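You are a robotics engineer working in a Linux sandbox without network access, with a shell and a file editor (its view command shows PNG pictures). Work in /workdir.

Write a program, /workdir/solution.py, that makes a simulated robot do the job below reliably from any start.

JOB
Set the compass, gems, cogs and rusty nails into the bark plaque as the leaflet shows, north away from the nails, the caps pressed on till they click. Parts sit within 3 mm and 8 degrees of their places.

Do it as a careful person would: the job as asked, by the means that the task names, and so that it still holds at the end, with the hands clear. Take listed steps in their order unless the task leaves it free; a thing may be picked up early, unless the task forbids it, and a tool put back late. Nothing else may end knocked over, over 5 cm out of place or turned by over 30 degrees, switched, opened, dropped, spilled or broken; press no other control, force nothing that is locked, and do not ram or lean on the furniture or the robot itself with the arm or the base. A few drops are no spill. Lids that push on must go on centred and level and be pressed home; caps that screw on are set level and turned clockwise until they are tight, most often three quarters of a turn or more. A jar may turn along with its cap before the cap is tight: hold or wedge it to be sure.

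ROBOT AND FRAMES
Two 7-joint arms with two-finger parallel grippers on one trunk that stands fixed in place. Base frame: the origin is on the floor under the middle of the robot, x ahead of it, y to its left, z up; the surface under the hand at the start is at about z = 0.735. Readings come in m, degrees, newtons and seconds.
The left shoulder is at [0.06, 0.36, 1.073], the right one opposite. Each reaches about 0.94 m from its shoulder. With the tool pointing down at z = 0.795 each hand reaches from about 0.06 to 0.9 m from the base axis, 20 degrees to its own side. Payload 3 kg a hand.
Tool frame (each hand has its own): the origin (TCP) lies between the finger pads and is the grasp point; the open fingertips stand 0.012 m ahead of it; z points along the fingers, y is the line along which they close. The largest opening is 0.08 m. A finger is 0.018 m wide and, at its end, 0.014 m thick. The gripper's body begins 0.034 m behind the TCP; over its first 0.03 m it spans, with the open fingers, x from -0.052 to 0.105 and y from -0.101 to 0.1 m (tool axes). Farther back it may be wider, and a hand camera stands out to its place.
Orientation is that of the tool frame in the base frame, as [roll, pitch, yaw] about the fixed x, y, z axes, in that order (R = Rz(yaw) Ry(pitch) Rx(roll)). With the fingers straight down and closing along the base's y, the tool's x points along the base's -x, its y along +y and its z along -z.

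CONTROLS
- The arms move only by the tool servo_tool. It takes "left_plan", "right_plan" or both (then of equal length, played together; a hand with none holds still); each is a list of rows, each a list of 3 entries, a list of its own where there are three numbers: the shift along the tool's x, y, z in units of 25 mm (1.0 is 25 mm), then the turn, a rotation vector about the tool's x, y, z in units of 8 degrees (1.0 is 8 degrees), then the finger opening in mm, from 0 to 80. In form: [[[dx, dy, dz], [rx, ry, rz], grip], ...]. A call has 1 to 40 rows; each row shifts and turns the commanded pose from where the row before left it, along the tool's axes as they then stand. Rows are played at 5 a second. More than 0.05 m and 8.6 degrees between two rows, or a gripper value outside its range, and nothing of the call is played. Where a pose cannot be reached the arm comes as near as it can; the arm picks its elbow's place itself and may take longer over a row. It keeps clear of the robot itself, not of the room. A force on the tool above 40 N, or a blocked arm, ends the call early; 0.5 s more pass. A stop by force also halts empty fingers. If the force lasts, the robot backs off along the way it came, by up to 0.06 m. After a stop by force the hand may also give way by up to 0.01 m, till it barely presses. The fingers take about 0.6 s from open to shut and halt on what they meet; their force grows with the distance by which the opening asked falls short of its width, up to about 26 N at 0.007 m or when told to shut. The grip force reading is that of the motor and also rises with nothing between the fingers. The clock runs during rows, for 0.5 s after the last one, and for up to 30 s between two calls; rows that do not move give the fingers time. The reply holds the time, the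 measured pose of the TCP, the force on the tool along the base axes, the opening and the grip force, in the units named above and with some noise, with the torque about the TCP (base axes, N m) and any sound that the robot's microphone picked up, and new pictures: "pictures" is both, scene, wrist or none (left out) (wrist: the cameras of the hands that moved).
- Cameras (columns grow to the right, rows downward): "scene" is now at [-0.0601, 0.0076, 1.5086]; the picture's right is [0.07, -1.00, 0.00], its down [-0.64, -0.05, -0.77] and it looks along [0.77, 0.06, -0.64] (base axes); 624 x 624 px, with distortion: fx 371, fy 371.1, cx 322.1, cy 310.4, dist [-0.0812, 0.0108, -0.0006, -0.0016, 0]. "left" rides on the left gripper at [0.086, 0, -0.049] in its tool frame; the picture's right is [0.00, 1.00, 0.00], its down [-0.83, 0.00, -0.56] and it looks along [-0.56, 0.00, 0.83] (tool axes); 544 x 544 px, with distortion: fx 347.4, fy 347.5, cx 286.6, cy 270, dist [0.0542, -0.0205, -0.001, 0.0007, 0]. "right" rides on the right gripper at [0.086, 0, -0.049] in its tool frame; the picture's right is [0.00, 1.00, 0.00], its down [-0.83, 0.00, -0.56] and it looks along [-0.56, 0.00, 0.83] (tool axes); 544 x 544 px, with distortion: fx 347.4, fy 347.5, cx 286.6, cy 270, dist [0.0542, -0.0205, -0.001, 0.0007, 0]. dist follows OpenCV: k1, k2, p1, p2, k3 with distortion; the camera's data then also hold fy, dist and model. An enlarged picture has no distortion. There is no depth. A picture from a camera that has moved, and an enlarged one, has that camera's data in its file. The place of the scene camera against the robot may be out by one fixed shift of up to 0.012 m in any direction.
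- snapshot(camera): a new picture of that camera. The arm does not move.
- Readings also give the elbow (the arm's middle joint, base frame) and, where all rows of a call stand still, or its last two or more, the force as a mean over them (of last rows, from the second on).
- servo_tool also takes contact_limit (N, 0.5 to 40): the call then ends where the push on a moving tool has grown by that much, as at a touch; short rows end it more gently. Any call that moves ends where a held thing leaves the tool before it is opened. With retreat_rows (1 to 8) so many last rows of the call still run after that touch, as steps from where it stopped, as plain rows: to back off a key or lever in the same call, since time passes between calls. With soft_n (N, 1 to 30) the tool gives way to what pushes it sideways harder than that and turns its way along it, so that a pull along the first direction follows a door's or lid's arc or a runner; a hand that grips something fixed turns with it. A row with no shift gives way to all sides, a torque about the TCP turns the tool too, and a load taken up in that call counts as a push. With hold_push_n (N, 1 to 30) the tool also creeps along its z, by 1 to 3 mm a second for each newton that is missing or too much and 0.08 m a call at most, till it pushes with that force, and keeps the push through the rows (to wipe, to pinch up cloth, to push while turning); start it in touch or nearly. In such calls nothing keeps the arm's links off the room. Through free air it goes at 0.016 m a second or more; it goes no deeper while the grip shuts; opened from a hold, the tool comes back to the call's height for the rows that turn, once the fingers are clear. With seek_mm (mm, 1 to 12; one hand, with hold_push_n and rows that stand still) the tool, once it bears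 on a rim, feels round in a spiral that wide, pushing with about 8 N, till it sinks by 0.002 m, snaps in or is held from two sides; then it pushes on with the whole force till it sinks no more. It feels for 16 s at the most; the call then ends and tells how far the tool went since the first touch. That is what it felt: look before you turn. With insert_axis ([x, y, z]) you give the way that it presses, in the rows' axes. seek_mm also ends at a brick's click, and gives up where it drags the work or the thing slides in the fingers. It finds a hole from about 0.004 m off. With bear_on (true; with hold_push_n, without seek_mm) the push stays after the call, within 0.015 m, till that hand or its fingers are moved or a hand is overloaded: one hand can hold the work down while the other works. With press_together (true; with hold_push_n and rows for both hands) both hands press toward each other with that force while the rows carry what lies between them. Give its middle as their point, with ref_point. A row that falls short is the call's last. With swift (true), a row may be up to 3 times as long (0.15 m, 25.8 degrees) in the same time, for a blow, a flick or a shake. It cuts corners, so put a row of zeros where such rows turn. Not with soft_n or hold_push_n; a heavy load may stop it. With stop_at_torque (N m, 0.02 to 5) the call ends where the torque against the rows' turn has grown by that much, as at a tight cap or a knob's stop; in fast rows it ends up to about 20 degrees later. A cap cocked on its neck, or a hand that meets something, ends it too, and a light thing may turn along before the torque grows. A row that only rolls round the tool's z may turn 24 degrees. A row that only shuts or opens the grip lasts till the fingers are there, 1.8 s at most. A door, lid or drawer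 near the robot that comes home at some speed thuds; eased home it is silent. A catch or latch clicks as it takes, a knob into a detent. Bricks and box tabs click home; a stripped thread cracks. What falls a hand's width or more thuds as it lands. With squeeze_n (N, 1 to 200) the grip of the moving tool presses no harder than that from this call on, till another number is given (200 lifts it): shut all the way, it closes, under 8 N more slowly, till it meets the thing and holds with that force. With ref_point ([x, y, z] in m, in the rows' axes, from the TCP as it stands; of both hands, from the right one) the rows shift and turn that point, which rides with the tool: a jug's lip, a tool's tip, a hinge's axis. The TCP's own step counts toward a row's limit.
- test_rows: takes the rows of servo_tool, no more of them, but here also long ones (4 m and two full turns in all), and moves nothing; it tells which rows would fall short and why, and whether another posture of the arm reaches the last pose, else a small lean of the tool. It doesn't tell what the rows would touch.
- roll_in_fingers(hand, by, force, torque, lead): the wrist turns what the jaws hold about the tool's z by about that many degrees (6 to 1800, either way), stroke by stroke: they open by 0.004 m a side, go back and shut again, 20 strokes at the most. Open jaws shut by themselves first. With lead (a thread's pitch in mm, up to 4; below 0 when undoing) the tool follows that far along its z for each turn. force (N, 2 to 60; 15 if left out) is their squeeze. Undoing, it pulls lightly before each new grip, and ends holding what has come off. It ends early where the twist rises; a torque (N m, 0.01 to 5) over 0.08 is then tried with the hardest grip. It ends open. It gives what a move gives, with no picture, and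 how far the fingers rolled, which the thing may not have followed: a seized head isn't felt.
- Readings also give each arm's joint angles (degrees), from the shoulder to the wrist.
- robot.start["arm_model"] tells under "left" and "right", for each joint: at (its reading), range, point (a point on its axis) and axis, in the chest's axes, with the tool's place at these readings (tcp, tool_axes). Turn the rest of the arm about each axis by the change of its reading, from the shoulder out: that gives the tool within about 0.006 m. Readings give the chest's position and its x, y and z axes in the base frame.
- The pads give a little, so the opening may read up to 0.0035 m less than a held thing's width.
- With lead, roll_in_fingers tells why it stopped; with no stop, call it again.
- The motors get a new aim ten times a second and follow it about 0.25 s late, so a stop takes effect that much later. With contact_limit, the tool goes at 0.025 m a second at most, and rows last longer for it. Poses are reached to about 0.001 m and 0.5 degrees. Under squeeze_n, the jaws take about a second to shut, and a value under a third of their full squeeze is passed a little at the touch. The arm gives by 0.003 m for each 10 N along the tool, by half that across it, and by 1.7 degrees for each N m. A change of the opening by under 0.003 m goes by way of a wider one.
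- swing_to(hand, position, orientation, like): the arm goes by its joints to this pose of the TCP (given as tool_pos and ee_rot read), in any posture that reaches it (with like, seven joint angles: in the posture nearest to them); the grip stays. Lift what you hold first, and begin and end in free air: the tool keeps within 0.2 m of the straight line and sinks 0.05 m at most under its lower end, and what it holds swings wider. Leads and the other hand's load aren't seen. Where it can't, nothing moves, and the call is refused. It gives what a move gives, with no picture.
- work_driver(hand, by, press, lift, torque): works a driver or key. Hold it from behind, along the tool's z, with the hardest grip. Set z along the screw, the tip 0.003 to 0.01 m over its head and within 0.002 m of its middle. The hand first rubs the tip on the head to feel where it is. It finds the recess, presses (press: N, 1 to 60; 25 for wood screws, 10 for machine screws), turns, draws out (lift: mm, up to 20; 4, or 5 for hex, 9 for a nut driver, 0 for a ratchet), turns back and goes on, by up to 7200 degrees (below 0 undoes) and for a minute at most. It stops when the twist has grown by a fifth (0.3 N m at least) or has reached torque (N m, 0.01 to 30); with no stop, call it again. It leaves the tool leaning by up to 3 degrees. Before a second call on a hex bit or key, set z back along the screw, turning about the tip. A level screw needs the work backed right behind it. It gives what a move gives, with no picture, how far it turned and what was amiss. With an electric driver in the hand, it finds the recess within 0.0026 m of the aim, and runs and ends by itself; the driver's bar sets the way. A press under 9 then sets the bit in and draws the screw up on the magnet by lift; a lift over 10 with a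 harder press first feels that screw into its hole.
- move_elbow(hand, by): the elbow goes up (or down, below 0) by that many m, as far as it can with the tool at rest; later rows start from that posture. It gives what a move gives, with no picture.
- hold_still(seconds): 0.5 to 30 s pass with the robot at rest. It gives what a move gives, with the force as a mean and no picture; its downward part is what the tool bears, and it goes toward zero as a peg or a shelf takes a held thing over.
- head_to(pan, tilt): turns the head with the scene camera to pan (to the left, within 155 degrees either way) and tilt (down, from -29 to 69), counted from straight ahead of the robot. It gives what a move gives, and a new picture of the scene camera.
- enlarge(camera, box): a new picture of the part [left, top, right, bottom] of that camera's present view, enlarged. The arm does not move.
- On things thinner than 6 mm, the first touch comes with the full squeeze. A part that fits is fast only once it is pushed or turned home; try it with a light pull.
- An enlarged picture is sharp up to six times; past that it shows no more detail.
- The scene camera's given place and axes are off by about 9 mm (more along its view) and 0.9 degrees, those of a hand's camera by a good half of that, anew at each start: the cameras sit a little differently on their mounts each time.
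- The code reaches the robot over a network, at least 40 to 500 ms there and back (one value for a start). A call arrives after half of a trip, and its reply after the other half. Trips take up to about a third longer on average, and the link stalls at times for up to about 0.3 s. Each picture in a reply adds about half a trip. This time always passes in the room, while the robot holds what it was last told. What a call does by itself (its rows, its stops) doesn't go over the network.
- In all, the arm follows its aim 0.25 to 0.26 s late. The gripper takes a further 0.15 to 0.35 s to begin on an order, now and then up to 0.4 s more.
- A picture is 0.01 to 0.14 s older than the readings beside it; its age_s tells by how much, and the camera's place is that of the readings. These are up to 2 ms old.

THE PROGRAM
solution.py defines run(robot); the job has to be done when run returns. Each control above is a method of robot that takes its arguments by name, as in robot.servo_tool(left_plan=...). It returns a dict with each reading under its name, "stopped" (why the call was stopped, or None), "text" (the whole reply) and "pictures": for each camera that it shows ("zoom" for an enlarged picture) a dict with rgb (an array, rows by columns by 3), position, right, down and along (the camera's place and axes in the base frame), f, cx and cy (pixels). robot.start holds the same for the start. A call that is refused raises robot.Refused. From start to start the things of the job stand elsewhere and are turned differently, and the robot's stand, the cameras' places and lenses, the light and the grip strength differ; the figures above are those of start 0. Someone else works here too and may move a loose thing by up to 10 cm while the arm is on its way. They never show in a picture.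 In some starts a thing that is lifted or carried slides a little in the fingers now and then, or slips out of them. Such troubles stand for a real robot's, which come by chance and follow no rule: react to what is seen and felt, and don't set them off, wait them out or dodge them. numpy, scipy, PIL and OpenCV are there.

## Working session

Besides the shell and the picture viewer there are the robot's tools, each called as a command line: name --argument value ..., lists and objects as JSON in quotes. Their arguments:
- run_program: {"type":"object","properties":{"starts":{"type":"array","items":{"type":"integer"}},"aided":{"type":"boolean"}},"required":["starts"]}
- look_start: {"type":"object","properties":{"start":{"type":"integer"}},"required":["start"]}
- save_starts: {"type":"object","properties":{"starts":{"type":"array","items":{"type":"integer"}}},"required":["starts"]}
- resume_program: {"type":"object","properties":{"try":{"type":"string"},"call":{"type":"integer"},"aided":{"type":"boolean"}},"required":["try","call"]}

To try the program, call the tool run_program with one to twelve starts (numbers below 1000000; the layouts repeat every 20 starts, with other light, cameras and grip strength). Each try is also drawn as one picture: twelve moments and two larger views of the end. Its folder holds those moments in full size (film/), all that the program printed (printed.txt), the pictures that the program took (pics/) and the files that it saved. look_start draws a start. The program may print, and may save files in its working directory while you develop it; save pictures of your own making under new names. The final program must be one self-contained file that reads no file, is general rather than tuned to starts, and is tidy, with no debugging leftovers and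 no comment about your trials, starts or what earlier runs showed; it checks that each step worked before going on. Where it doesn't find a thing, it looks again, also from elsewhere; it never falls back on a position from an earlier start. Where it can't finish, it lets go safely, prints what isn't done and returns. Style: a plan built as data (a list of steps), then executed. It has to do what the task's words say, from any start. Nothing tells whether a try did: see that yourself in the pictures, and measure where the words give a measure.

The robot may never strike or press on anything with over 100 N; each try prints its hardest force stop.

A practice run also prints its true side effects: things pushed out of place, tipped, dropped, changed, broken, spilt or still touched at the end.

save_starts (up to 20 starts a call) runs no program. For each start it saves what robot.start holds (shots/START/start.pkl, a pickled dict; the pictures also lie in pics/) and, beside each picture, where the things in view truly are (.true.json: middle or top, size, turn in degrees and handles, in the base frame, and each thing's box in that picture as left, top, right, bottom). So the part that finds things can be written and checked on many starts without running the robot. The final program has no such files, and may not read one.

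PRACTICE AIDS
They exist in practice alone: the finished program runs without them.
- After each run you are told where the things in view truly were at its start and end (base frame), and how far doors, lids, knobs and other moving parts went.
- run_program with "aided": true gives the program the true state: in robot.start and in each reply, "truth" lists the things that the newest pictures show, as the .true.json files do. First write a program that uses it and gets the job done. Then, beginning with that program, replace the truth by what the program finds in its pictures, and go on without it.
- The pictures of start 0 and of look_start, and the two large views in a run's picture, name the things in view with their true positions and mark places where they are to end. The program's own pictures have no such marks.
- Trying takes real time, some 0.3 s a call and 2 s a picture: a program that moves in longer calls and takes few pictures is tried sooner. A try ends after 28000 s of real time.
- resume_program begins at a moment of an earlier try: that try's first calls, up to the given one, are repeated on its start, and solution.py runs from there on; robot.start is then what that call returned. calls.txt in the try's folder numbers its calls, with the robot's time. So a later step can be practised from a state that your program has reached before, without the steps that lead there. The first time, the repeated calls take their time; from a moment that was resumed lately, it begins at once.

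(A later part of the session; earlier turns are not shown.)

```bash
cd /workdir; cat src/1_model.py src/3_find.py
```

```text
"""Inlays the bark plaque as its leaflet shows.

The job is the list PLAN. Each step finds a part, measures it with a hand camera, brings it to
its seat and looks whether it sits there. Poses are 4 x 4 matrices in metres. Unless said
otherwise they are given in the plaque's frame: the origin lies in the middle of the plaque's
face, x points north (away from the nails) and z up.
"""
import heapq
import itertools
from contextlib import suppress
from dataclasses import dataclass, replace
from functools import cache, cached_property, partial

import cv2
import numpy as np
from scipy import ndimage
from scipy.spatial.transform import Rotation

MM = 0.001
UP = np.array([0.0, 0.0, 1.0])


class Setback(Exception):
    """A step did not go as planned."""


class DeadEnd(Setback):
    """Trying again at once would not help."""


# ------------------------------------------------------------------------------------ geometry

def make_pose(axes=np.eye(3), origin=(0, 0, 0)):
    pose = np.eye(4)
    pose[:3, :3], pose[:3, 3] = axes, origin
    return pose


def shift(x=0.0, y=0.0, z=0.0):
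    return make_pose(origin=(x, y, z))


def raised(pose, height):
    return shift(0, 0, height) @ pose


def turn(axes, degrees):
    return make_pose(Rotation.from_euler(axes, degrees, degrees=True).as_matrix())


def inverse(pose):
    return make_pose(pose[:3, :3].T, -pose[:3, 3] @ pose[:3, :3])


def apply(pose, points):
    return np.asarray(points) @ pose[:3, :3].T + pose[:3, 3]


def nudged(pose, twist):
    """The pose shifted by twist[:3] and turned about its origin by the vector twist[3:]."""
    return make_pose(Rotation.from_rotvec(twist[3:]).as_matrix() @ pose[:3, :3], pose[:3, 3] + twist[:3])


def unit(vectors):
    return vectors / (np.linalg.norm(vectors, axis=-1, keepdims=True) + 1e-12)


def frame(origin, z, x):
    """The pose with this z axis whose x axis is nearest to x."""
    y = unit(np.cross(z, x))
    return make_pose(np.column_stack([np.cross(y, unit(z)), y, unit(z)]), origin)


def angle(a, b):
    return np.degrees(np.arccos(np.clip(unit(a) @ unit(b), -1, 1)))


def heading(vector):
    return np.degrees(np.arctan2(vector[1], vector[0]))


def distance(a, b):
    return np.linalg.norm(a[:3, 3] - b[:3, 3])


def twist_angle(a, b):
    return np.degrees(np.arccos(np.clip(((a[:3, :3] * b[:3, :3]).sum() - 1) / 2, -1, 1)))


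def wrap(degrees, period=360):
    return (degrees + period / 2) % period - period / 2


def by_cost(options):
    """The options, tuples that begin with a cost, cheapest first."""
    return sorted(options, key=lambda option: option[0])


def grid(xs, ys, zs):
    return np.stack(np.meshgrid(xs, ys, zs, indexing="ij"), -1).reshape(-1, 3)


def ring(radius, x=0.0, y=0.0, z=0.0, count=48):
    around = np.linspace(0, 2 * np.pi, count, endpoint=False)
    return np.column_stack([x + radius * np.cos(around), y + radius * np.sin(around), np.full(count, z)])


def edges_of(corners):
    """The sides of a closed polygon as rows of (middle, direction)."""
    following = np.roll(corners, -1, axis=0)
    return np.hstack([(corners + following) / 2, unit(following - corners)])


def silhouette(points, eye, count):
    """Evenly spread (point, direction) rows along the outline of a convex body."""
    local = apply(inverse(frame(eye, -eye, np.roll(eye, 1) * (1, -2, 3))), points)
    flat = np.float32(local[:, :2] / local[:, 2:])
    order = cv2.convexHull(flat, returnPoints=False)[:, 0]
    order = np.append(order, order[0])
    run = np.append(0, np.cumsum(np.linalg.norm(np.diff(flat[order], axis=0), axis=1)))
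    stops = np.linspace(0, run[-1], count, endpoint=False)
    side = np.searchsorted(run, stops, side="right") - 1
    steps = points[order[side + 1]] - points[order[side]]
    share = (stops - run[side]) / (run[side + 1] - run[side])
    return np.hstack([points[order[side]] + steps * share[:, None], unit(steps)])


# --------------------------------------------------------------------------------------- parts

@dataclass(eq=False)
class Kind:
    """A sort of part, in mm. Its z axis runs from foot to top, with the origin half way up."""
    name: str
    colour: str
    bodies: tuple           # convex bodies of revolution, each a profile of (radius, height)
    bite: float             # how far the fingertips reach past its middle
    period: float = 0       # degrees after which it looks the same; 0 if it is round
    rims: tuple = ()        # radii of the circles on its top face
    teeth: int = 0
    root: float = 0         # radius between the teeth
    holes: tuple = ()       # distance from the axis and radius of five holes in the face
    domed: bool = False

    @cached_property
    def radius(self):
        return max(r for r, _ in self.bodies[0]) * MM

    @cached_property
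    def height(self):
        return max(z for body in self.bodies for _, z in body) * MM

    @cached_property
    def size(self):
        """Radius of the ball that holds it."""
        return np.hypot(self.radius, self.height / 2)

    @cached_property
    def plain(self):
        """The same without the holes in its face."""
        return replace(self, holes=()) if self.holes else self

    @cached_property
    def shells(self):
        return [np.vstack([ring(r * MM, z=z * MM - self.height / 2) for r, z in body]) for body in self.bodies]

    @cached_property
    def corners(self):
        """The outline of a flat face."""
        if not self.teeth:
            return ring(self.radius)
        along = np.add.outer(np.arange(self.teeth), (-0.02, 0.18, 0.3, 0.42, 0.62, 0.8)).ravel()
        around = along * 2 * np.pi / self.teeth
        radii = np.tile([self.root * MM] + [self.radius] * 3 + [self.root * MM] * 2, self.teeth)
        return np.column_stack([radii * np.cos(around), radii * np.sin(around), 0 * radii])

    @cached_property
    def rim(self):
        return edges_of(self.corners)

    @cached_property
    def face(self):
        """All the edges of its top face."""
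        circles = [ring(r * MM, count=min(64, int(8 * r))) for r in self.rims]
        if self.holes:
            circles += [ring(self.holes[1] * MM, x, y, count=14) for x, y, _ in ring(self.holes[0] * MM, count=5)]
        return np.vstack([edges_of(outline) for outline in circles + [self.corners] * (self.teeth > 0)])

    def edges(self, pose, eye):
        """(point, direction) rows of the edges that a camera at eye sees."""
        eye = apply(inverse(pose), eye)
        toward = unit(eye)
        near = np.array([0, 0, np.sign(eye[2]) * self.height / 2, 0, 0, 0])
        rows = [] if self.teeth else [silhouette(shell, eye, count) for shell, count in zip(self.shells, (64, 24))]
        if self.rims:
            rows.append(self.face[::1 if abs(toward[2]) > 0.35 else 5] + near)
        if self.teeth:
            front = self.rim[unit(self.rim[:, :3]) @ unit(eye * (1, 1, 0)) > 0.4]
            rows.append(front[np.cross(front[:, 3:], UP) @ toward > 0.15] - near)
            ridges = self.corners[np.isin(np.arange(len(self.corners)) % 6, (1, 3))]
            ridges = ridges[unit(ridges) @ unit(eye * (1, 1, 0)) > 0]
            rows += [np.hstack([ridges, np.tile(UP, (len(ridges), 1))]) + near * share
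                     for share in ((0,) if abs(toward[2]) > 0.7 else (-0.6, 0, 0.6)) if abs(toward[2]) < 0.93]
        rows = np.vstack(rows)
        return np.hstack([apply(pose, rows[:, :3]), rows[:, 3:] @ pose[:3, :3].T])

    def depth(self, pose):
        """How far it reaches below its middle."""
        return -(self.shells[0] @ pose[2, :3]).min()


def disc(radius, height, bevel=0.0):
    return ((radius - bevel, 0), (radius, bevel), (radius, height)),


def dome(radius, shoulder, height, bevel=0.0):
    arc = np.linspace(0.2, np.pi / 2, 8)
    crown = zip(radius * np.cos(arc), shoulder + (height - shoulder) * np.sin(arc))
    return (*disc(radius, shoulder, bevel)[0], *crown),


BEZEL = Kind("brass bezel", "brass", disc(27.1, 12.7, 1.6), bite=0.7, rims=(23.2,))
COMPASS = Kind("compass", "black", disc(22.25, 15.6), bite=0.2, period=360, rims=(20.9,))
TEAL_GEM = Kind("teal gem", "teal", dome(10.8, 11.6, 17.9, 0.8), bite=3.2, domed=True)
ORANGE_GEM = replace(TEAL_GEM, name="orange gem", colour="orange")
LARGE_COG = Kind("large cog", "brass", disc(22, 8), bite=2.7, period=360, rims=(2.9,), teeth=14, root=19,
                 holes=(12.1, 3.25))
MEDIUM_COG = Kind("medium cog", "copper", disc(17, 8), bite=2.7, period=360, rims=(2.9,), teeth=11, root=14,
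                  holes=(9.35, 2.5))
SMALL_COG = Kind("small cog", "steel", disc(12.9, 8), bite=2.7, period=40, rims=(3,), teeth=9, root=9.9)
COGS = LARGE_COG, MEDIUM_COG, SMALL_COG
CAP = Kind("cap", "black", dome(7.35, 10.4, 12.8), bite=4.4, domed=True)
NAIL = Kind("nail", "rust", (((2.9, 1.8), (3, 2), (3, 138.4), (0.3, 150)), ((5.7, 0), (5.7, 1.8))), bite=3.5)

# ------------------------------------------------------------------------------ plaque and plan

TABLE_IN_BASE = 0.735                   # height of the table in the robot's base frame
TABLE, BOARD, RACK_NOTCH, RACK_TOP = -40 * MM, -22 * MM, -10 * MM, -7 * MM
BACK_LIMIT, SIDE_LIMIT = 0.19, 0.41     # beyond them stand the leaflet, a basket and a pile of shirts
POCKET_FLOOR, BEZEL_FLOOR, PIN_TOP = -5 * MM, 1 * MM, 16 * MM
BEZEL_POCKET, TEAL_POCKET, ORANGE_POCKET = np.array([(72, -12), (58, 37), (28, -41)]) * MM
PINS = np.array([(8, 28), (-1, -11.5), (-17, -38.5)]) * MM
GROOVES = np.array([-50, -71, -92]) * MM


@dataclass(eq=False)
class Step:
    """A part goes to its seat."""
    name: str
    kind: Kind
    seat: np.ndarray
    entry: float            # how far above the seat the part first meets a pin or a rim
    after: tuple = ()       # the kinds of part that it rests on
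    clicks: bool = False


def standing(kind, place, floor):
    """Upright and turned as on the leaflet, which makes the compass point north."""
    return shift(*place, floor + kind.height / 2) @ turn("z", -90)


def lying(groove, tip_side):
    return shift(groove, tip_side * 3 * MM, 0) @ turn("x", -90 * tip_side)


PLAN = [
    Step("teal gem into its pocket", TEAL_GEM, standing(TEAL_GEM, TEAL_POCKET, POCKET_FLOOR), 5 * MM),
    Step("orange gem into its pocket", ORANGE_GEM, standing(ORANGE_GEM, ORANGE_POCKET, POCKET_FLOOR), 5 * MM),
    Step("bezel into its pocket", BEZEL, standing(BEZEL, BEZEL_POCKET, POCKET_FLOOR), 5 * MM),
    Step("compass into the bezel", COMPASS, standing(COMPASS, BEZEL_POCKET, BEZEL_FLOOR), 7 * MM, (BEZEL,)),
    *(Step(f"{cog.name} onto its pin", cog, standing(cog, pin, 0), PIN_TOP) for cog, pin in zip(COGS, PINS)),
    *(Step(f"cap onto the pin of the {cog.name}", CAP, standing(CAP, pin, cog.height), PIN_TOP - cog.height,
           (cog,), clicks=True) for cog, pin in zip(COGS, PINS)),
    Step("nail into the middle groove", NAIL, lying(GROOVES[1], -1), 3 * MM),
    Step("nail into the north groove", NAIL, lying(GROOVES[0], 1), 3 * MM),
    Step("nail into the south groove", NAIL, lying(GROOVES[2], 1), 3 * MM),
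]


# ------------------------------------------------------------------------------- finding parts

@dataclass(eq=False)
class Part:
    kind: Kind
    pose: np.ndarray
    score: float = 0        # how well the pictures agree with this pose, from 0 to 1

    @property
    def middle(self):
        return self.pose[:3, 3]

    @property
    def tilt(self):
        """Degrees by which it leans away from the attitude that it is to end in."""
        return abs(angle(self.pose[:3, 2], UP) - (90 if self.kind is NAIL else 0))

    @property
    def blocks(self):
        return [cylinder(self.pose @ shift(0, 0, (z.min() + z.max()) / 2), x.max(), np.ptp(z))
                for x, _, z in (shell.T for shell in self.kind.shells)]


def doubt_of(shifts, turns, axes=np.eye(3)):
    """The twists, as columns, by which a pose may be off: so many mm along and degrees about the axes."""
    return np.kron(np.eye(2), axes) * np.append(np.multiply(shifts, MM), np.radians(turns))


LEVEL_DOUBT = doubt_of((4, 4, 0.4), (0.7, 0.7, 8))
TUMBLED_DOUBT = doubt_of((4, 4, 1), (8, 8, 8))
PERCHED_DOUBT = doubt_of((3, 3, 3), (8, 8, 8))
SEATED_DOUBT = doubt_of((2, 2, 0.4), (1.5, 1.5, 8))


def fineness(view, pose):
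    """How closely this view tells where an edge lies."""
    return max(0.4 * MM, 1.2 / view.scale(pose[:3, 3]))


def visible_edges(kind, pose, view):
    """The edges that neither board nor plaque hides, and their share of all."""
    edges = kind.edges(pose, view.eye)
    seen = view.shows(edges[:, :3])
    for block, top in ((WORK_BOARD, BOARD), (PLAQUE, 0)):
        if (below := edges[:, 2] < top - 2 * MM).any():
            seen &= ~(below & block.covers(view.meets(edges[:, :3], top - MM)))
    return (edges[seen] if seen.sum() > 8 else edges), seen.mean()


def refine(kind, pose, views, doubt):
    """Moves the pose until the part's edges lie on those in the views."""
    drift = np.zeros(6)
    for reach in np.array([2.5, 2, 2, 1.5, 1.2, 1, 0.8]) * MM:
        equations = []
        for view in views:
            edges, _ = visible_edges(kind, pose, view)
            normals, offsets, weights = view.find_edges(edges, max(reach, 2 * fineness(view, pose)))
            equations.append(np.column_stack([twist_rows(edges[:, :3], normals, pose[:3, 3]), offsets, weights]))
        table = np.vstack(equations)
        if not kind.teeth:
            table[:, 3:6] -= np.outer(table[:, 3:6] @ pose[:3, 2], pose[:3, 2])
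        step = solve(table[:, :6] @ doubt, table[:, 6], table[:, 7], np.ones(6), drift, reach / 4)
        drift += step
        pose = nudged(pose, doubt @ step)
    return pose


def agreement(kind, pose, views):
    """The share of the part's edges that show where this pose has them, less for a wrong colour."""
    shares, weights, colour = [], [], "glare on black" if kind is COMPASS else kind.colour
    for view in views:
        (edges, visible), fine = visible_edges(kind, pose, view), fineness(view, pose)
        _, offsets, sharp = view.find_edges(edges, 2 * fine)
        along = (view.sample(view.grain, edges[None, :, :3])[0] * view.edge_grain(edges)).sum(1)
        found = (sharp > 0) * np.exp(-(offsets / fine) ** 2) * np.clip(2 * along, 0, 1)
        middle = edges[:, :3].mean(0)
        inside = middle + (edges[:, :3] - middle) * np.array([0.3, 0.55, 0.8])[:, None, None]
        hue = view.sample(view.likeness(colour), inside).mean() / 0.3
        shares.append(found.mean() * np.clip(hue, 0.7 if kind.teeth else 0, 1))
        weights.append(visible)
    return np.dot(shares, weights) / (sum(weights) + 1e-9) * max(weights) ** 0.4


def scan(kind, poses, offsets, views, keep):
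    """The best few of the poses, each moved by the offset at which its edges follow the views' grain."""
    totals = np.zeros((len(poses), len(offsets)))
    for view in views:
        grain = blur(view.grain, 0.7 * MM * view.scale(poses[0][:3, 3]))
        steps = np.float32(offsets @ view.pose[:3, :3]).T[:, None]
        for total, pose in zip(totals, poses):
            edges = kind.edges(pose, view.eye)
            x, y, z = np.float32(apply(inverse(view.pose), edges[:, :3])).T[..., None] + steps
            zoom, (column, row) = np.float32(view.focus) / z, np.float32(view.middle)
            seen = cv2.remap(grain, x * zoom + column, y * zoom + row, cv2.INTER_NEAREST)
            total += (seen @ view.edge_grain(edges)[..., None]).mean(0)[:, 0]
    return [shift(*offsets[totals[k].argmax()]) @ poses[k] for k in np.argsort(-totals.max(1))[:keep]]


def with_spin(kind, pose, views):
    """The pose turned about its axis to fit a cog's holes or the compass's red north."""
    if kind.holes:
        return max((pose @ turn("z", 360 * k / kind.teeth) for k in range(kind.teeth)),
                   key=lambda turned: agreement(kind, turned, views))
    if kind is COMPASS:
        view = max(views, key=lambda view: unit(view.eye - pose[:3, 3]) @ pose[:3, 2])
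        dial = np.array([ring(radius * MM, z=6.1 * MM, count=180) for radius in np.linspace(10, 18.5, 20)])
        red, green, blue = view.sample(view.rgb, apply(pose, dial)).reshape(-1, 3).T
        x, y, _ = np.clip(red - green - abs(green - blue) - 8, 0, 12) @ dial.reshape(-1, 3)
        return pose @ turn("z", np.degrees(np.arctan2(-x, y)))
    return pose


def best_fit(kind, poses, offsets, views, doubt, keep):
    def best_of(starts):
        fits = [refine(kind.plain, start, views, doubt) for start in starts]
        return max(fits, key=lambda fit: agreement(kind.plain, fit, views))

    pose = best_of(scan(kind.plain, poses, offsets, views, keep))
    if kind is COMPASS:     # the fit may have taken one edge of its narrow rim for the other
        ways = np.clip(doubt[:3, :3], -1.4 * MM, 1.4 * MM)
        pose = best_of([pose] + [shift(*ways @ way) @ pose for way in ring(1, count=6)])
    pose = with_spin(kind, pose, views)
    if kind.holes:
        pose = refine(kind, pose, views, doubt)
    return Part(kind, pose, agreement(kind, pose, views))


def phases(kind, count):
    return [turn("z", 360 * k / count / kind.teeth) for k in range(count)] if kind.teeth else [np.eye(4)]


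@cache
def attitudes(kind, tumbled):
    """The ways in which a part may stand or, if it has tumbled, lean or lie."""
    if kind is NAIL:
        slopes = (-18, -12, -6, 6, 12, 18) if tumbled else (0,)
        return [turn("ZY", (yaw, 90 + slope)) for yaw in range(0, 360, 2) for slope in slopes]
    if not tumbled:
        return phases(kind, 6)
    count = 150 if kind.domed else 300
    z, around = np.linspace(-0.999, 0.999, count), np.arange(count) * 2.39996
    axes = np.column_stack([np.sqrt(1 - z * z) * np.cos(around), np.sqrt(1 - z * z) * np.sin(around), z])
    return [frame((0, 0, 0), axis, UP) @ phase for axis in axes for phase in phases(kind, 4)
            if axis[2] > -0.05 or kind.domed]


def resting_fit(kind, views, guess, span, tumbled):
    """The best fit for a part that rests within span of the first view's ray through guess."""
    view, fits = views[0], []
    steps = np.arange(-span, span + MM, 1.5 * MM)
    offsets = grid(steps, steps, 0)
    colour = blur(view.likeness(kind.colour), 0.5 * kind.radius * view.scale(guess))
    colour = view.sample(colour, (guess + offsets)[None])[0]
    offsets = offsets[colour >= (0 if kind is COMPASS else 0.6) * colour.max()]
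    doubt, keep = (TUMBLED_DOUBT, 8) if tumbled else (LEVEL_DOUBT, 3)
    for level in (TABLE, BOARD, RACK_NOTCH, RACK_TOP, -NAIL.radius, 0):
        around = view.meets(guess, level + 7 * MM) + grid(*[(-1, 0, 1)] * 2, 0) * (span + tumbled * kind.size)
        if any(level in supports(kind, x, y) for x, y, _ in [*around, guess]):
            poses = [shift(*view.meets(guess, level + kind.depth(attitude))) @ attitude
                     for attitude in attitudes(kind, tumbled)]
            fit = best_fit(kind, poses, offsets, views, doubt, keep)
            if kind is NAIL:
                fit = slid_fit(fit, fit.pose[:3, 2], views, doubt)
            fits.append((fit.score - 0.15 * (level not in supports(kind, *fit.middle[:2]) and not tumbled), fit))
    return max(fits, key=lambda fit: fit[0])[1]


def slid_fit(part, way, views, doubt):
    """The best fit for the part somewhere along a line."""
    poses = [part.pose] + [part.pose @ turn("x", 180)] * (part.kind is NAIL)
    return best_fit(part.kind, poses, np.outer(np.arange(-0.035, 0.035, MM), unit(way)), views, doubt, 2)


def identify(kind, views, guess, span):
    """The likeliest pose of a part near guess: level, tumbled or, given two views, perched on something."""
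    best = resting_fit(kind, views, guess, span, False)
    if best.score < (0.72 if len(views) == 1 or kind is NAIL else 1 if kind.domed else 0.8):
        tumbled = resting_fit(kind, views, guess, span, True)
        if tumbled.tilt > (2 if kind is NAIL else 12) and tumbled.score > best.score + 0.05:
            best = tumbled
    if best.score < 0.7 and len(views) > 1:
        for view in views[-2:]:
            alone = identify(kind, [view], guess, span)
            perched = slid_fit(alone, view.eye - alone.middle, views, PERCHED_DOUBT)
            if perched.score > best.score + 0.08:
                best = perched
    return best


def held_fit(kind, pose, tool, view):
    """The pose of a part between the fingers, which was last known to be at pose."""
    axes, steps, ray = tool[:3, :3], np.arange(-9, 9.1, 1.5) * MM, unit(pose[:3, 3] - view.eye)
    turns, offsets = [np.eye(4)], grid(steps, 0, steps) @ axes.T
    tips = range(-24, 25, 8) if kind.rims else [0]          # only a flat face shows that it has tipped
    firm = doubt_of((0.3, 0.3, 0.3), (0.5, 0.7, 0.5), axes)
    loose = doubt_of((2, 0.3, 2), (1, 8 if kind.rims else 1, 1), axes)
    if kind is NAIL:        # only its end under the camera shows how far it has slid lengthwise
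        end = apply(inverse(tool), pose[:3, 3])[0] + kind.height / 2
        slides = np.arange(-15, 15, 0.5) * MM if 0.03 < end < 0.085 else [0]
        loose, offsets = firm, np.outer(slides, pose[:3, 2])
    else:
        firm[:3, 0] = ray * 2 * MM
    if kind.teeth:
        turns = [turn("z", spin) for spin in np.linspace(-180, 180, 7) / kind.teeth]
        for doubt in (firm, loose):
            doubt[3:, 5] += pose[:3, 2] * np.radians(8) * np.sign(pose[:3, 2] @ axes[:, 2])
    unmoved = best_fit(kind, [pose @ turned for turned in turns], np.zeros((1, 3)), [view], firm, 2)
    poses = [nudged(pose, np.append((0, 0, 0), axes[:, 1] * np.radians(tip))) @ turned
             for tip in tips for turned in turns]
    moved = best_fit(kind, poses, offsets, [view], loose, 6)
    for fit in (moved, unmoved) * (kind is not NAIL):       # depth is vague in one view, and parts slide downward
        aside = (fit.middle - pose[:3, 3])[:2] @ ray[:2] / (ray[:2] @ ray[:2])
        fit.pose = shift(*ray * -np.clip(aside, -3 * MM, 3 * MM)) @ fit.pose
    differs = distance(moved.pose, unmoved.pose) > MM or twist_angle(moved.pose, unmoved.pose) > 3
    return moved if differs and moved.score > unmoved.score + (0.04 if kind is NAIL else 0.1) else unmoved


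def seated_fit(kind, seat, views):
    """The best fit for a part at its seat or close to it."""
    if kind is NAIL:
        return slid_fit(Part(kind, refine(kind, seat, views, SEATED_DOUBT)), seat[:3, 2], views, SEATED_DOUBT)
    steps = np.arange(-4.5, 4.6, 1.5) * MM
    return best_fit(kind, [seat @ phase for phase in phases(kind, 6)], grid(steps, steps, 0), views, SEATED_DOUBT, 3)


def in_seat(part, seat, slack=1.0):
    """Whether the part is well within what the job allows."""
    miss, period = inverse(seat) @ part.pose, part.kind.period
    spin = wrap(heading(miss[:3, 0]), period) if period else 0
    near = distance(seat, part.pose) < (2 if part.kind is NAIL else 2.6) * MM * slack
    return near and max(angle(miss[:3, 2], UP), abs(spin)) < 5 * slack


def spot(kind, view, middle, radius, before=None):
    """(strength, place) of the patches round middle that have this part's colour and size.

    Patches on the mottled bark count little, unless they are new since the same view before.
    """
    cell, z = 1.5 * MM, BOARD + min(kind.radius * 4, kind.height / 2)
    xs, ys = (np.arange(centre - radius, centre + radius, cell) for centre in middle[:2])
    places = grid(xs, ys, z).reshape(len(xs), len(ys), 3)
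    size, smooth = kind.radius / cell, 0.5 * cell * view.scale(middle)
    colour = view.sample(blur(view.likeness(kind.colour), smooth), places) * view.shows(places)
    if kind is NAIL:
        bars = (cv2.warpAffine(np.pad(np.full((3, 99), 1 / 297), ((48, 48), (0, 0))),
                               cv2.getRotationMatrix2D((49, 49), yaw, 1), (99, 99)) for yaw in range(0, 180, 3))
        ridges = colour - blur(colour, 3 * size)
        strength = np.max([cv2.filter2D(ridges, -1, bar) for bar in bars], axis=0)
    else:
        grain = np.dstack([view.grain, np.linalg.norm(view.grain, axis=-1)])
        grain = blur(view.sample(blur(grain, smooth), places), 0.8 * size)
        roundness = np.minimum((grain[..., 2] - np.linalg.norm(grain[..., :2], axis=-1)) / 0.3, 1)
        strength = roundness * (blur(colour, 0.5 * size) - 0.6 * blur(colour, 1.6 * size))
    strength *= view.shows(places) & (places[..., 0] < BACK_LIMIT) & (abs(places[..., 1]) < SIDE_LIMIT)
    on_plaque = PLAQUE.covers(view.meets(places, 0))
    if before is None:
        strength *= 1 - 0.7 * on_plaque
    else:
        change = np.minimum(np.linalg.norm(blur(view.tones - before.tones, 1), axis=-1) / 0.25, 1) ** 2
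        strength *= 1 - 0.7 * on_plaque * (1 - blur(view.sample(change, places), 0.4 * size))
    peaks = (strength == ndimage.maximum_filter(strength, 9)) & (strength > 0.08)
    return list(zip(strength[peaks], places[peaks]))


def survey(looks, wanted, known):
    """The likeliest poses of the wanted kinds of part, leaving out what the known parts explain.

    Each look holds the arguments that spot takes after the kind.
    """
    found = []
    for kind in sorted(dict.fromkeys(wanted), key=lambda kind: -kind.size):
        patches = sorted(((*patch, look[0]) for look in looks for patch in spot(kind, *look)), key=lambda p: -p[0])
        fits, count = [], wanted.count(kind)
        span = 0.03 if kind is NAIL else 0.0135 if kind.rims else 0.006
        others = [part for part in known + found if part.kind is not NAIL or kind is NAIL]
        for strength, place, view in patches:
            if len(fits) >= count + 8 or sum(fit.score > 0.7 for fit in fits) >= count:
                break
            explained = [part for part in others + fits if part.score > 0.55 or part.kind is kind]
            if not overlaps(explained, view, place):
                fit = identify(kind, [view], place, span)
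                fit.score *= min(strength / 0.4, 1) ** 0.3 * (not overlaps(explained, view, fit.middle))
                fits.append(fit)
        found += [fit for fit in sorted(fits, key=lambda fit: -fit.score)[:count] if fit.score > 0.42]
    return sorted(found, key=lambda part: not PLAQUE.covers(part.middle))


def overlaps(parts, view, place):
    """Whether the ray through this place passes through one of the parts."""
    ray = view.meets(place, np.arange(TABLE, 0.03, 2 * MM)[:, None])
    return bool(parts) and Room([], parts).gaps(ray).min() < 2 * MM
```

```bash
cd /workdir; cat src/7_job.py
```

```text
# ------------------------------------------------------------------------------------- the job

ATTEMPTS = 12
HOVER = 0.045               # how far short of a part the hand stops for a last look
HEAD_LOOKS = [np.array([-0.04, y, BOARD]) for y in (-0.28, 0, 0.28)]
FAR_LOOKS = [np.array([-0.33, y, TABLE]) for y in (-0.28, 0, 0.28)]
HAND_LOOKS = [np.array([x, y, BOARD]) for x, y in ((0.13, 0), (-0.04, 0), (0.13, 0.2), (-0.04, 0.2), (0.05, 0.36),
                                                   (0.13, -0.2), (-0.04, -0.2), (0.05, -0.36))]


class Worker:
    """The robot at its work, and what it knows of the parts."""

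    def __init__(self, robot):
        self.robot = robot
        self.arms = [Arm(robot, "right"), Arm(robot, "left")]
        self.head = Camera(robot, "scene", np.eye(4))
        self.arm = None                 # the one that is over the board
        self.held = None                # the kind of part in its fingers, and the grip
        self.fixtures = list(FIXTURES)
        self.first_views, self.bare_plaque = [], None
        self.drift = np.eye(4)          # of the plaque between its cleats
        self.loose, self.seated = [], {}
        self.failed_grips = []

    def room(self, without=()):
        parts = [*self.loose, *self.seated.values()]
        return Room(self.fixtures, [part for part in parts if part not in without])

    def use(self, arm):
        """Clears the board for this arm or, with None, for the head's view."""
        if self.arm not in (arm, None):
            self.arm.park(self.room())
        self.arm = arm
        return arm

    def tolls(self):
        """What it costs to call on each arm."""
        return {arm: float(arm is not self.arm) for arm in self.arms}

    def nearest_arm(self, *places):
        def cost(arm):
            slack = [arm.slack(tool_pose(place)) for place in places]
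            return sum(max(0.03 - value, 0) for value in slack) - slack[0] / 20 + 0.008 * (arm is not self.arm)
        return self.use(min(self.arms, key=cost))

    # --- getting ready

    def get_ready(self):
        paths = [arm.path([raised(arm.aim, max(arm.rest_pose[2, 3] - arm.aim[2, 3], 0)), arm.rest_pose], 0.045)
                 for arm in self.arms]
        for arm, path in zip(self.arms, paths):
            arm.opening = 0.08
            arm.play(path)
            arm.rest_joints = arm.joints
        self.find_plaque()
        self.first_views = [self.head.view(place, 0.19) for place in HEAD_LOOKS]
        self.bare_plaque = self.plaque_view()
        self.fixtures.append(find_leaflet(self.first_views[1]))
        plaque = self.head.plaque
        for arm in reversed(self.arms):
            plaque = self.use(arm).calibrate(plaque, self.room())
        self.loose = survey([(view, place, 0.25) for view, place in zip(self.first_views, HEAD_LOOKS)],
                            self.wanted(), [])

    def find_plaque(self):
        for pan, tilt in ((0, 47), (25, 45), (-25, 45), (0, 58), (50, 45), (-50, 45)):
            self.head.carrier = stated_pose(self.robot.head_to(pan=pan, tilt=tilt)["pictures"]["scene"])
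            eye, along = self.head.carrier[:3, 3], self.head.carrier[:3, 2]
            self.head.plaque = shift(*(eye + along * (TABLE_IN_BASE - TABLE - eye[2]) / along[2]))
            score, pose = match_plaque(self.head.view(np.zeros(3), 0.36), 0.25, range(-30, 31, 5))
            self.head.plaque = self.head.plaque @ pose
            if score > 0.38 and self.head.calibrate([self.head.plaque_shot()], [1e-5] * 5 + [0.1],
                                                    np.repeat([0.01, 0.016], 3)):
                return
        raise Setback("the plaque is nowhere to be seen")

    def plaque_view(self):
        return self.head.view(np.zeros(3), 0.125)

    def track_plaque(self):
        view = self.plaque_view()
        if (drift := plaque_drift(self.bare_plaque, view)) is not None:
            self.drift = drift
        return view

    def seat(self, step):
        return self.drift @ step.seat

    # --- looking for parts

    def wanted(self):
        return [step.kind for step in PLAN if step not in self.seated]

    def head_looks(self, far=False):
        self.use(None)
        looks = [(self.head.view(place, 0.19), place, 0.25, first) for place, first in zip(HEAD_LOOKS, self.first_views)]
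        return looks + [(self.head.view(place, 0.19), place, 0.22) for place in FAR_LOOKS if far]

    def hand_looks(self, place):
        self.nearest_arm(place).face(place, 0.05, self.room(), reach=0.24)
        return [(self.arm.camera.view(place, 0.15), place, 0.14)]

    def guesses(self, kind):
        """Yields likely poses of a part of this kind, looking farther and closer as they prove wrong."""
        wrong = []

        def offer(parts):
            for part in parts[:1]:
                yield part
                wrong.append(Part(kind, part.pose))

        yield from offer([part for part in self.loose if part.kind is kind])
        wrong.clear()
        for far in (False, True):
            self.loose = survey(self.head_looks(far), self.wanted(), [*self.seated.values(), *wrong])
            yield from offer([part for part in self.loose if part.kind is kind])
        for place in HAND_LOOKS:
            known = [*self.seated.values(), *(part for part in self.loose if part.kind is not kind), *wrong]
            yield from offer(survey(self.hand_looks(place), [kind], known))

    def inspect(self, guess, seat):
        """Looks at a part from close by until its pose is plain. Gives the part and the views, or None."""
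        kind, target, views = guess.kind, guess.middle, []
        arm = self.nearest_arm(target, seat[:3, 3])
        arm.opening = 0.08
        for _ in range(4):
            arm.face(target, kind.radius, self.room([guess]), views, 0.2 if kind is NAIL else 0.16)
            views.append(arm.camera.view(target, kind.size + 0.025))
            part = identify(kind, views, target, 0.0105 if PLAQUE.covers(target) else 0.021)
            if part.score < 0.35:
                return None
            if part.score > 0.5 and len(views) >= 2 + (kind.domed and part.tilt > 8):
                return part, views
            if part.score > 0.6:
                target = part.middle
        return None

    def find(self, kind, seat):
        for guess in self.guesses(kind):
            found = self.inspect(guess, seat)
            self.loose = [part for part in self.loose if part is not guess]
            if found:
                part, views = found
                if all(other.kind is not kind or distance(other.pose, part.pose) > 8 * MM
                       for other in self.seated.values()):
                    self.loose.insert(0, part)
                    return part, views
        raise DeadEnd(f"the {kind.name} cannot be found")

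    # --- planning a move

    def ways_down(self, part, step, room):
        """(cost, rough grip or not, function that lists where a grip can let go) for each sort of move."""
        kind, spots = part.kind, free_spots(part, room)
        ways = [(0, False, lambda grip: seatings(kind, self.seat(step), grip, room))] if step else []
        ways.append((5, False, lambda grip: set_downs(kind, grip, spots, room)))
        if kind.domed and part.tilt > 45:
            ways += [(cost, rough, lambda grip: set_downs(kind, grip, spots, room, on_side=True))
                     for cost, rough in ((10, False), (11, True))]
        return ways

    def choose(self, part, step, handled):
        """The best grip, and whether it takes the part straight to its seat; None if there is none."""
        kind, room, arms = part.kind, self.room([part]), self.tolls()

        def best(way):
            toll, rough, releases = way
            known, failed = {}, []

            def with_release(grip):
                key = grip if kind.period or rough or kind is NAIL else (grip.arm, grip.style)
                if key not in known:
                    known[key] = releases(grip)
                return [(cost, replace(grip, release=tool)) for cost, tool in known[key][:1]]

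            options = grips(part, arms, rough)
            for test in (with_release, partial(fitting, kind, room))[::-1 if toll else 1]:
                options = cheapest_first(options, test)
            for cost, grip in options:
                if len(failed) > 25:
                    break
                if not any(grip.resembles(other) for other in failed + self.failed_grips):
                    arm, hover = self.use(grip.arm), grip.tool @ shift(0, 0, -HOVER)
                    if arm.reaches(*arm.route(arm.aim, hover, room, 0.08), grip.tool,
                                   *arm.route(grip.tool, grip.release, room, grip.opening)):
                        return [(cost, (grip, toll == 0))]
                    failed.append(grip)
            return []

        ways = [(way[0] + (way[0] > 0) * (part.tilt < 8) * min(2 * handled, 8), way)
                for way in self.ways_down(part, step, room)]
        return next(cheapest_first(ways, best, 2 * TOO_COSTLY), (0, None))[1]

    def covering(self, part):
        """A loose part that lies over this one, or None."""
        above = np.vstack([apply(part.pose, part.kind.shells[0] * share) + UP * height
                           for share in (0.3, 0.6, 0.9) for height in np.arange(6, 25, 3) * MM])
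        return next((other for other in self.loose if other is not part and other.score > 0.55
                     and other.middle[2] > part.middle[2] + 4 * MM and Room([], [other]).gaps(above).min() < 0), None)

    # --- moving a part

    def pick_up(self, part, views, grip):
        kind, arm = part.kind, self.use(grip.arm)
        arm.opening = grip.opening
        arm.travel(grip.tool @ shift(0, 0, -HOVER), self.room(), rest=3)
        view = arm.camera.view(part.middle, kind.size + 0.012)
        for evidence, needed in (([*views, view], 0.25), ([view], 0.4)):
            pose = refine(kind, part.pose, evidence, TUMBLED_DOUBT if part.tilt > 8 else LEVEL_DOUBT)
            if visible_edges(kind, pose, view)[1] < 0.7 or agreement(kind, pose, [view]) > needed:
                break
        else:
            raise Setback(f"the {kind.name} is no longer where it was")
        tool = pose @ inverse(grip.hold)
        if arm.ease_in(tool @ shift(0, 0, -0.018), 5 * MM) or arm.ease_in(tool, 3 * MM) > 1.5 * MM + kind.bite * MM / 2:
            raise Setback(f"the fingers met something on the way to the {kind.name}")
        arm.grip(0)
        hold = inverse(arm.at) @ pose
        hold[1, 3] = 0
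        grip = replace(grip, tool=arm.at, hold=hold)
        if not -5 * MM < arm.width - width_across(kind, hold) < 2.5 * MM or arm.width < 1.5 * MM:
            raise Setback(f"the fingers did not close on the {kind.name}")
        self.loose.remove(part)
        self.held = kind, grip
        if arm.creep(raised(arm.aim, 0.02), 10, 4 * MM):
            self.check_hold()
            arm.creep(grip.tool, 5)
            self.held = None
            raise Setback(f"the {kind.name} is caught")
        arm.move(raised(arm.aim, 0.025), stride=0.015)
        self.check_hold()

    def shove(self, part):
        """Pushes a part out of a place where the fingers cannot close on it."""
        room = self.room([part])
        for arm, start, end in itertools.islice(shoves(part, self.tolls(), room), 12):
            if self.use(arm).reaches(*arm.route(arm.aim, raised(start, HOVER), room, 0.08), start, end):
                break
        else:
            raise DeadEnd(f"there is no way to take hold of the {part.kind.name}")
        arm.opening = 0
        arm.travel(raised(start, HOVER), self.room())
        if not arm.creep(raised(start, 0.015), 4, 5 * MM) and arm.ease_in(start, 3 * MM) < 3 * MM:
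            arm.creep(shift(*(end - start)[:3, 3]) @ arm.aim, 3)
            part.pose = shift(*(arm.at - start)[:3, 3]) @ part.pose
        arm.move(raised(arm.aim, HOVER), stride=0.01)

    def check_hold(self):
        """Feels whether the part is still in the fingers, and looks how it sits there."""
        (kind, grip), arm = self.held, self.arm
        if arm.width < max(1.5 * MM, kind.radius):
            self.held = None
            raise Setback(f"the {kind.name} slipped out of the fingers")
        pose = arm.at @ grip.hold
        part = held_fit(kind, pose, arm.at, arm.camera.view(pose[:3, 3], kind.size + 0.012))
        if part.score > 0.35:
            grip.hold = inverse(arm.at) @ part.pose

    def carry(self, releases, height):
        """Goes to this height over the best of the release poses that is in reach, and gives that pose."""
        arm, room = self.arm, self.room()
        yaw = arm.coordinates(arm.aim)[3]
        for _, tool in sorted(releases, key=lambda r: r[0] + abs(arm.coordinates(r[1])[3] - yaw) / 250)[:10]:
            route = arm.route(arm.aim, raised(tool, height), room, arm.width)
            if arm.reaches(*route, tool):
                arm.move(*route, stride=0.035, rest=3)
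                return tool
        return None

    def open_hand(self, rise=0.0):
        """Eases off any push, rises a little so that the fingers do not scrape, lets go and lifts clear."""
        arm, self.held = self.arm, None
        arm.play([raised(arm.at, rise)] * 2)
        arm.grip(min(arm.width + RELEASE + MM, 0.08))
        arm.creep(raised(arm.aim, 0.016), 8, 4 * MM)
        arm.move(raised(arm.aim, 0.035), stride=0.02)

    def put_down(self):
        """Sets the part in the hand down where there is room to take it anew."""
        (kind, grip), arm = self.held, self.arm
        for _, _, releases in self.ways_down(Part(kind, grip.tool @ grip.hold), None, self.room()):
            if (tool := self.carry(releases(grip), 0.03)) is not None:
                break
        else:
            tool = grip.tool
            arm.travel(raised(tool, 0.03), self.room())
        arm.creep(raised(tool, 6 * MM), 4, 5 * MM) or arm.creep(raised(tool, -1.5 * MM), 3, 1.5 * MM)
        pose = arm.at @ grip.hold
        self.open_hand()
        self.loose.insert(0, Part(kind, pose, 1))

    def insert(self, step, tool):
        """Lowers the part in the hand into its seat, feeling for the way in if it catches."""
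        (kind, grip), arm = self.held, self.arm
        goal = tool @ grip.hold
        for _ in range(3):
            self.check_hold()
            tool = goal @ inverse(grip.hold)
            if arm.slack(tool) < 0 or self.room().hand_gap(raised(tool, 1.5 * MM), arm.width + 3 * MM) < 0:
                raise Setback(f"the {kind.name} has shifted too far in the fingers")
            arm.heard = ""
            for height, stride in ((step.entry + 7 * MM, 4 * MM), (step.entry + 2 * MM, 2 * MM),
                                   (0 if kind is NAIL else -2 * MM, 2 * MM)):
                if arm.creep(raised(tool, height), 4, stride):
                    break
            deep_enough = tool[2, 3] + max(2.4 * MM, 0.4 * step.entry)
            for seeking in (False, True):
                if arm.at[2, 3] > deep_enough and arm.width > kind.radius and kind is not NAIL:
                    if seeking:
                        arm.seek()
                    arm.creep(raised(arm.aim, tool[2, 3] - arm.at[2, 3] - 2 * MM))
            if arm.at[2, 3] < deep_enough:
                return
            arm.creep(raised(arm.aim, step.entry + 0.014), 15, 4 * MM)
        raise Setback(f"the {kind.name} does not go in")

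    def press_home(self, step):
        """Presses the cap in the fingers on till it clicks, or else lets go and presses it with the shut fingertips."""
        arm, room = self.arm, self.room()
        arm.creep(raised(arm.aim, -8 * MM), 16, 1.2 * MM)
        self.open_hand()
        if arm.clicked:
            return
        top, arm.opening = apply(self.seat(step), UP * step.kind.height / 2), 0
        tools = [(lean / 10, tool_pose(top, yaw, lean) @ shift(0, 0, -FINGERTIP))
                 for yaw in range(0, 360, 30) for lean in (0, 12)]
        tool = self.carry([(cost + arm.strain(tool) + crowding(room.hand_gap(tool, 0)), tool) for cost, tool in tools],
                          0.02)
        if tool is None or not arm.creep(raised(tool, -3 * MM)) or not -MM < arm.at[2, 3] - tool[2, 3] < 4 * MM:
            raise Setback("the cap is not on its pin")
        arm.creep(raised(tool, -9 * MM), 24, 1.2 * MM)
        proud = arm.at[2, 3] - tool[2, 3]
        arm.move(raised(arm.at, HOVER), stride=0.01)
        if not arm.clicked and proud > 1.5 * MM:
            raise Setback("the cap does not click home")

    def look_at_seat(self, step):
        """The part as seen at its seat, from up to three sides if a doubt remains."""
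        kind, place, views = step.kind, step.seat[:3, 3], []
        arm = self.nearest_arm(place)
        arm.opening = 0.08
        while True:
            arm.face(place, kind.radius, self.room([self.seated.get(step)]), views, 0.2 if kind is NAIL else 0.16)
            views.append(arm.camera.view(place, kind.size + 0.012))
            part = seated_fit(kind, self.seat(step), views)
            if not in_seat(part, self.seat(step)):
                self.track_plaque()
            if part.score > 0.4 and in_seat(part, self.seat(step)) or len(views) == 3:
                return part

    def move_part(self, part, views, step, handled=0):
        """Takes a part to the step's seat, or else to a better place. Tells whether it went to the seat."""
        if not (choice := self.choose(part, step, handled)):
            self.failed_grips.clear()
            self.shove(part)
            return False
        grip, direct = choice
        self.failed_grips.append(grip)
        self.pick_up(part, views, grip)
        self.failed_grips.clear()
        tool = None
        if direct:
            self.track_plaque()
            tool = self.carry(seatings(part.kind, self.seat(step), self.held[1], self.room()), step.entry + 0.02)
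        if tool is None:
            self.put_down()
            return False
        self.insert(step, tool)
        if step.clicks:
            self.press_home(step)
            self.seated[step] = Part(step.kind, self.seat(step), 1)
        else:
            self.open_hand(0 if part.kind is NAIL else 1.7 * MM)
        return True

    def attempt(self, step, handled):
        part, views = self.find(step.kind, step.seat)
        if step.clicks or not in_seat(part, self.seat(step), 1 + handled / 20):
            if cover := self.covering(part):
                self.loose.sort(key=lambda other: other is not cover)
                self.move_part(*self.find(cover.kind, cover.pose), None)
                return
            if not self.move_part(part, views, step, handled) or step.clicks:
                return
            part = self.look_at_seat(step)
            if part.score < 0.35:
                raise Setback(f"the {step.kind.name} is not in its seat")
            self.loose.insert(0, part)
            if not in_seat(part, self.seat(step)):
                return
        self.loose.remove(part)
        self.seated[step] = replace(part, score=1)

    def let_go(self):
        """Puts down what the hand holds, and lifts the hand clear."""
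        if not (arm := self.arm):
            return
        try:
            arm.play([arm.aim])
            if self.held and arm.width > 1.5 * MM:
                arm.creep(raised(arm.aim, 0.025), 15, 4 * MM)
                self.put_down()
        except (Setback, self.robot.Refused):
            arm.creep(raised(arm.aim, TABLE - arm.aim[2, 3]), 4, 4 * MM)
        if arm.at[2, 3] < 0.05 or self.held:
            self.open_hand()

    def do(self, step):
        upset = False
        for handled in range(ATTEMPTS):
            if step in self.seated:
                break
            try:
                if upset:
                    self.let_go()
                    self.loose = survey(self.head_looks(), self.wanted(), list(self.seated.values()))
                self.attempt(step, handled)
                upset = False
            except (Setback, self.robot.Refused) as setback:
                print(f"{step.name}: {setback}")
                upset = True
                if isinstance(setback, DeadEnd):
                    break
        if upset:
            self.let_go()

    def review(self):
        """Looks over the plaque and forgets the steps that no longer hold."""
        self.use(None)
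        view = self.track_plaque()
        covered = [kind for step in self.seated for kind in step.after]
        for step in [step for step in self.seated if step.kind not in covered]:
            part = seated_fit(step.kind, self.seat(step), [view])
            if part.score < 0.4 or not in_seat(part, self.seat(step)):
                part = self.look_at_seat(step)
                if part.score < 0.25 or not in_seat(part, self.seat(step), 1.3):
                    del self.seated[step]

    def ready_for(self, step):
        return all(other in self.seated for other in PLAN if other.kind in step.after)


def run(robot):
    worker = Worker(robot)
    try:
        worker.get_ready()
        for _ in range(3):
            for step in PLAN:
                if worker.ready_for(step):
                    worker.do(step)
            worker.review()
            if not worker.wanted():
                break
    except (Setback, robot.Refused) as setback:
        print(f"Stopping: {setback}")
    try:
        worker.let_go()
        worker.use(None)
    except (Setback, robot.Refused) as setback:
        print(f"The hand is not clear: {setback}")
    undone = [step.name for step in PLAN if step not in worker.seated]
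    print("Not done: " + "; ".join(undone) if undone else "The plaque is complete.")
```

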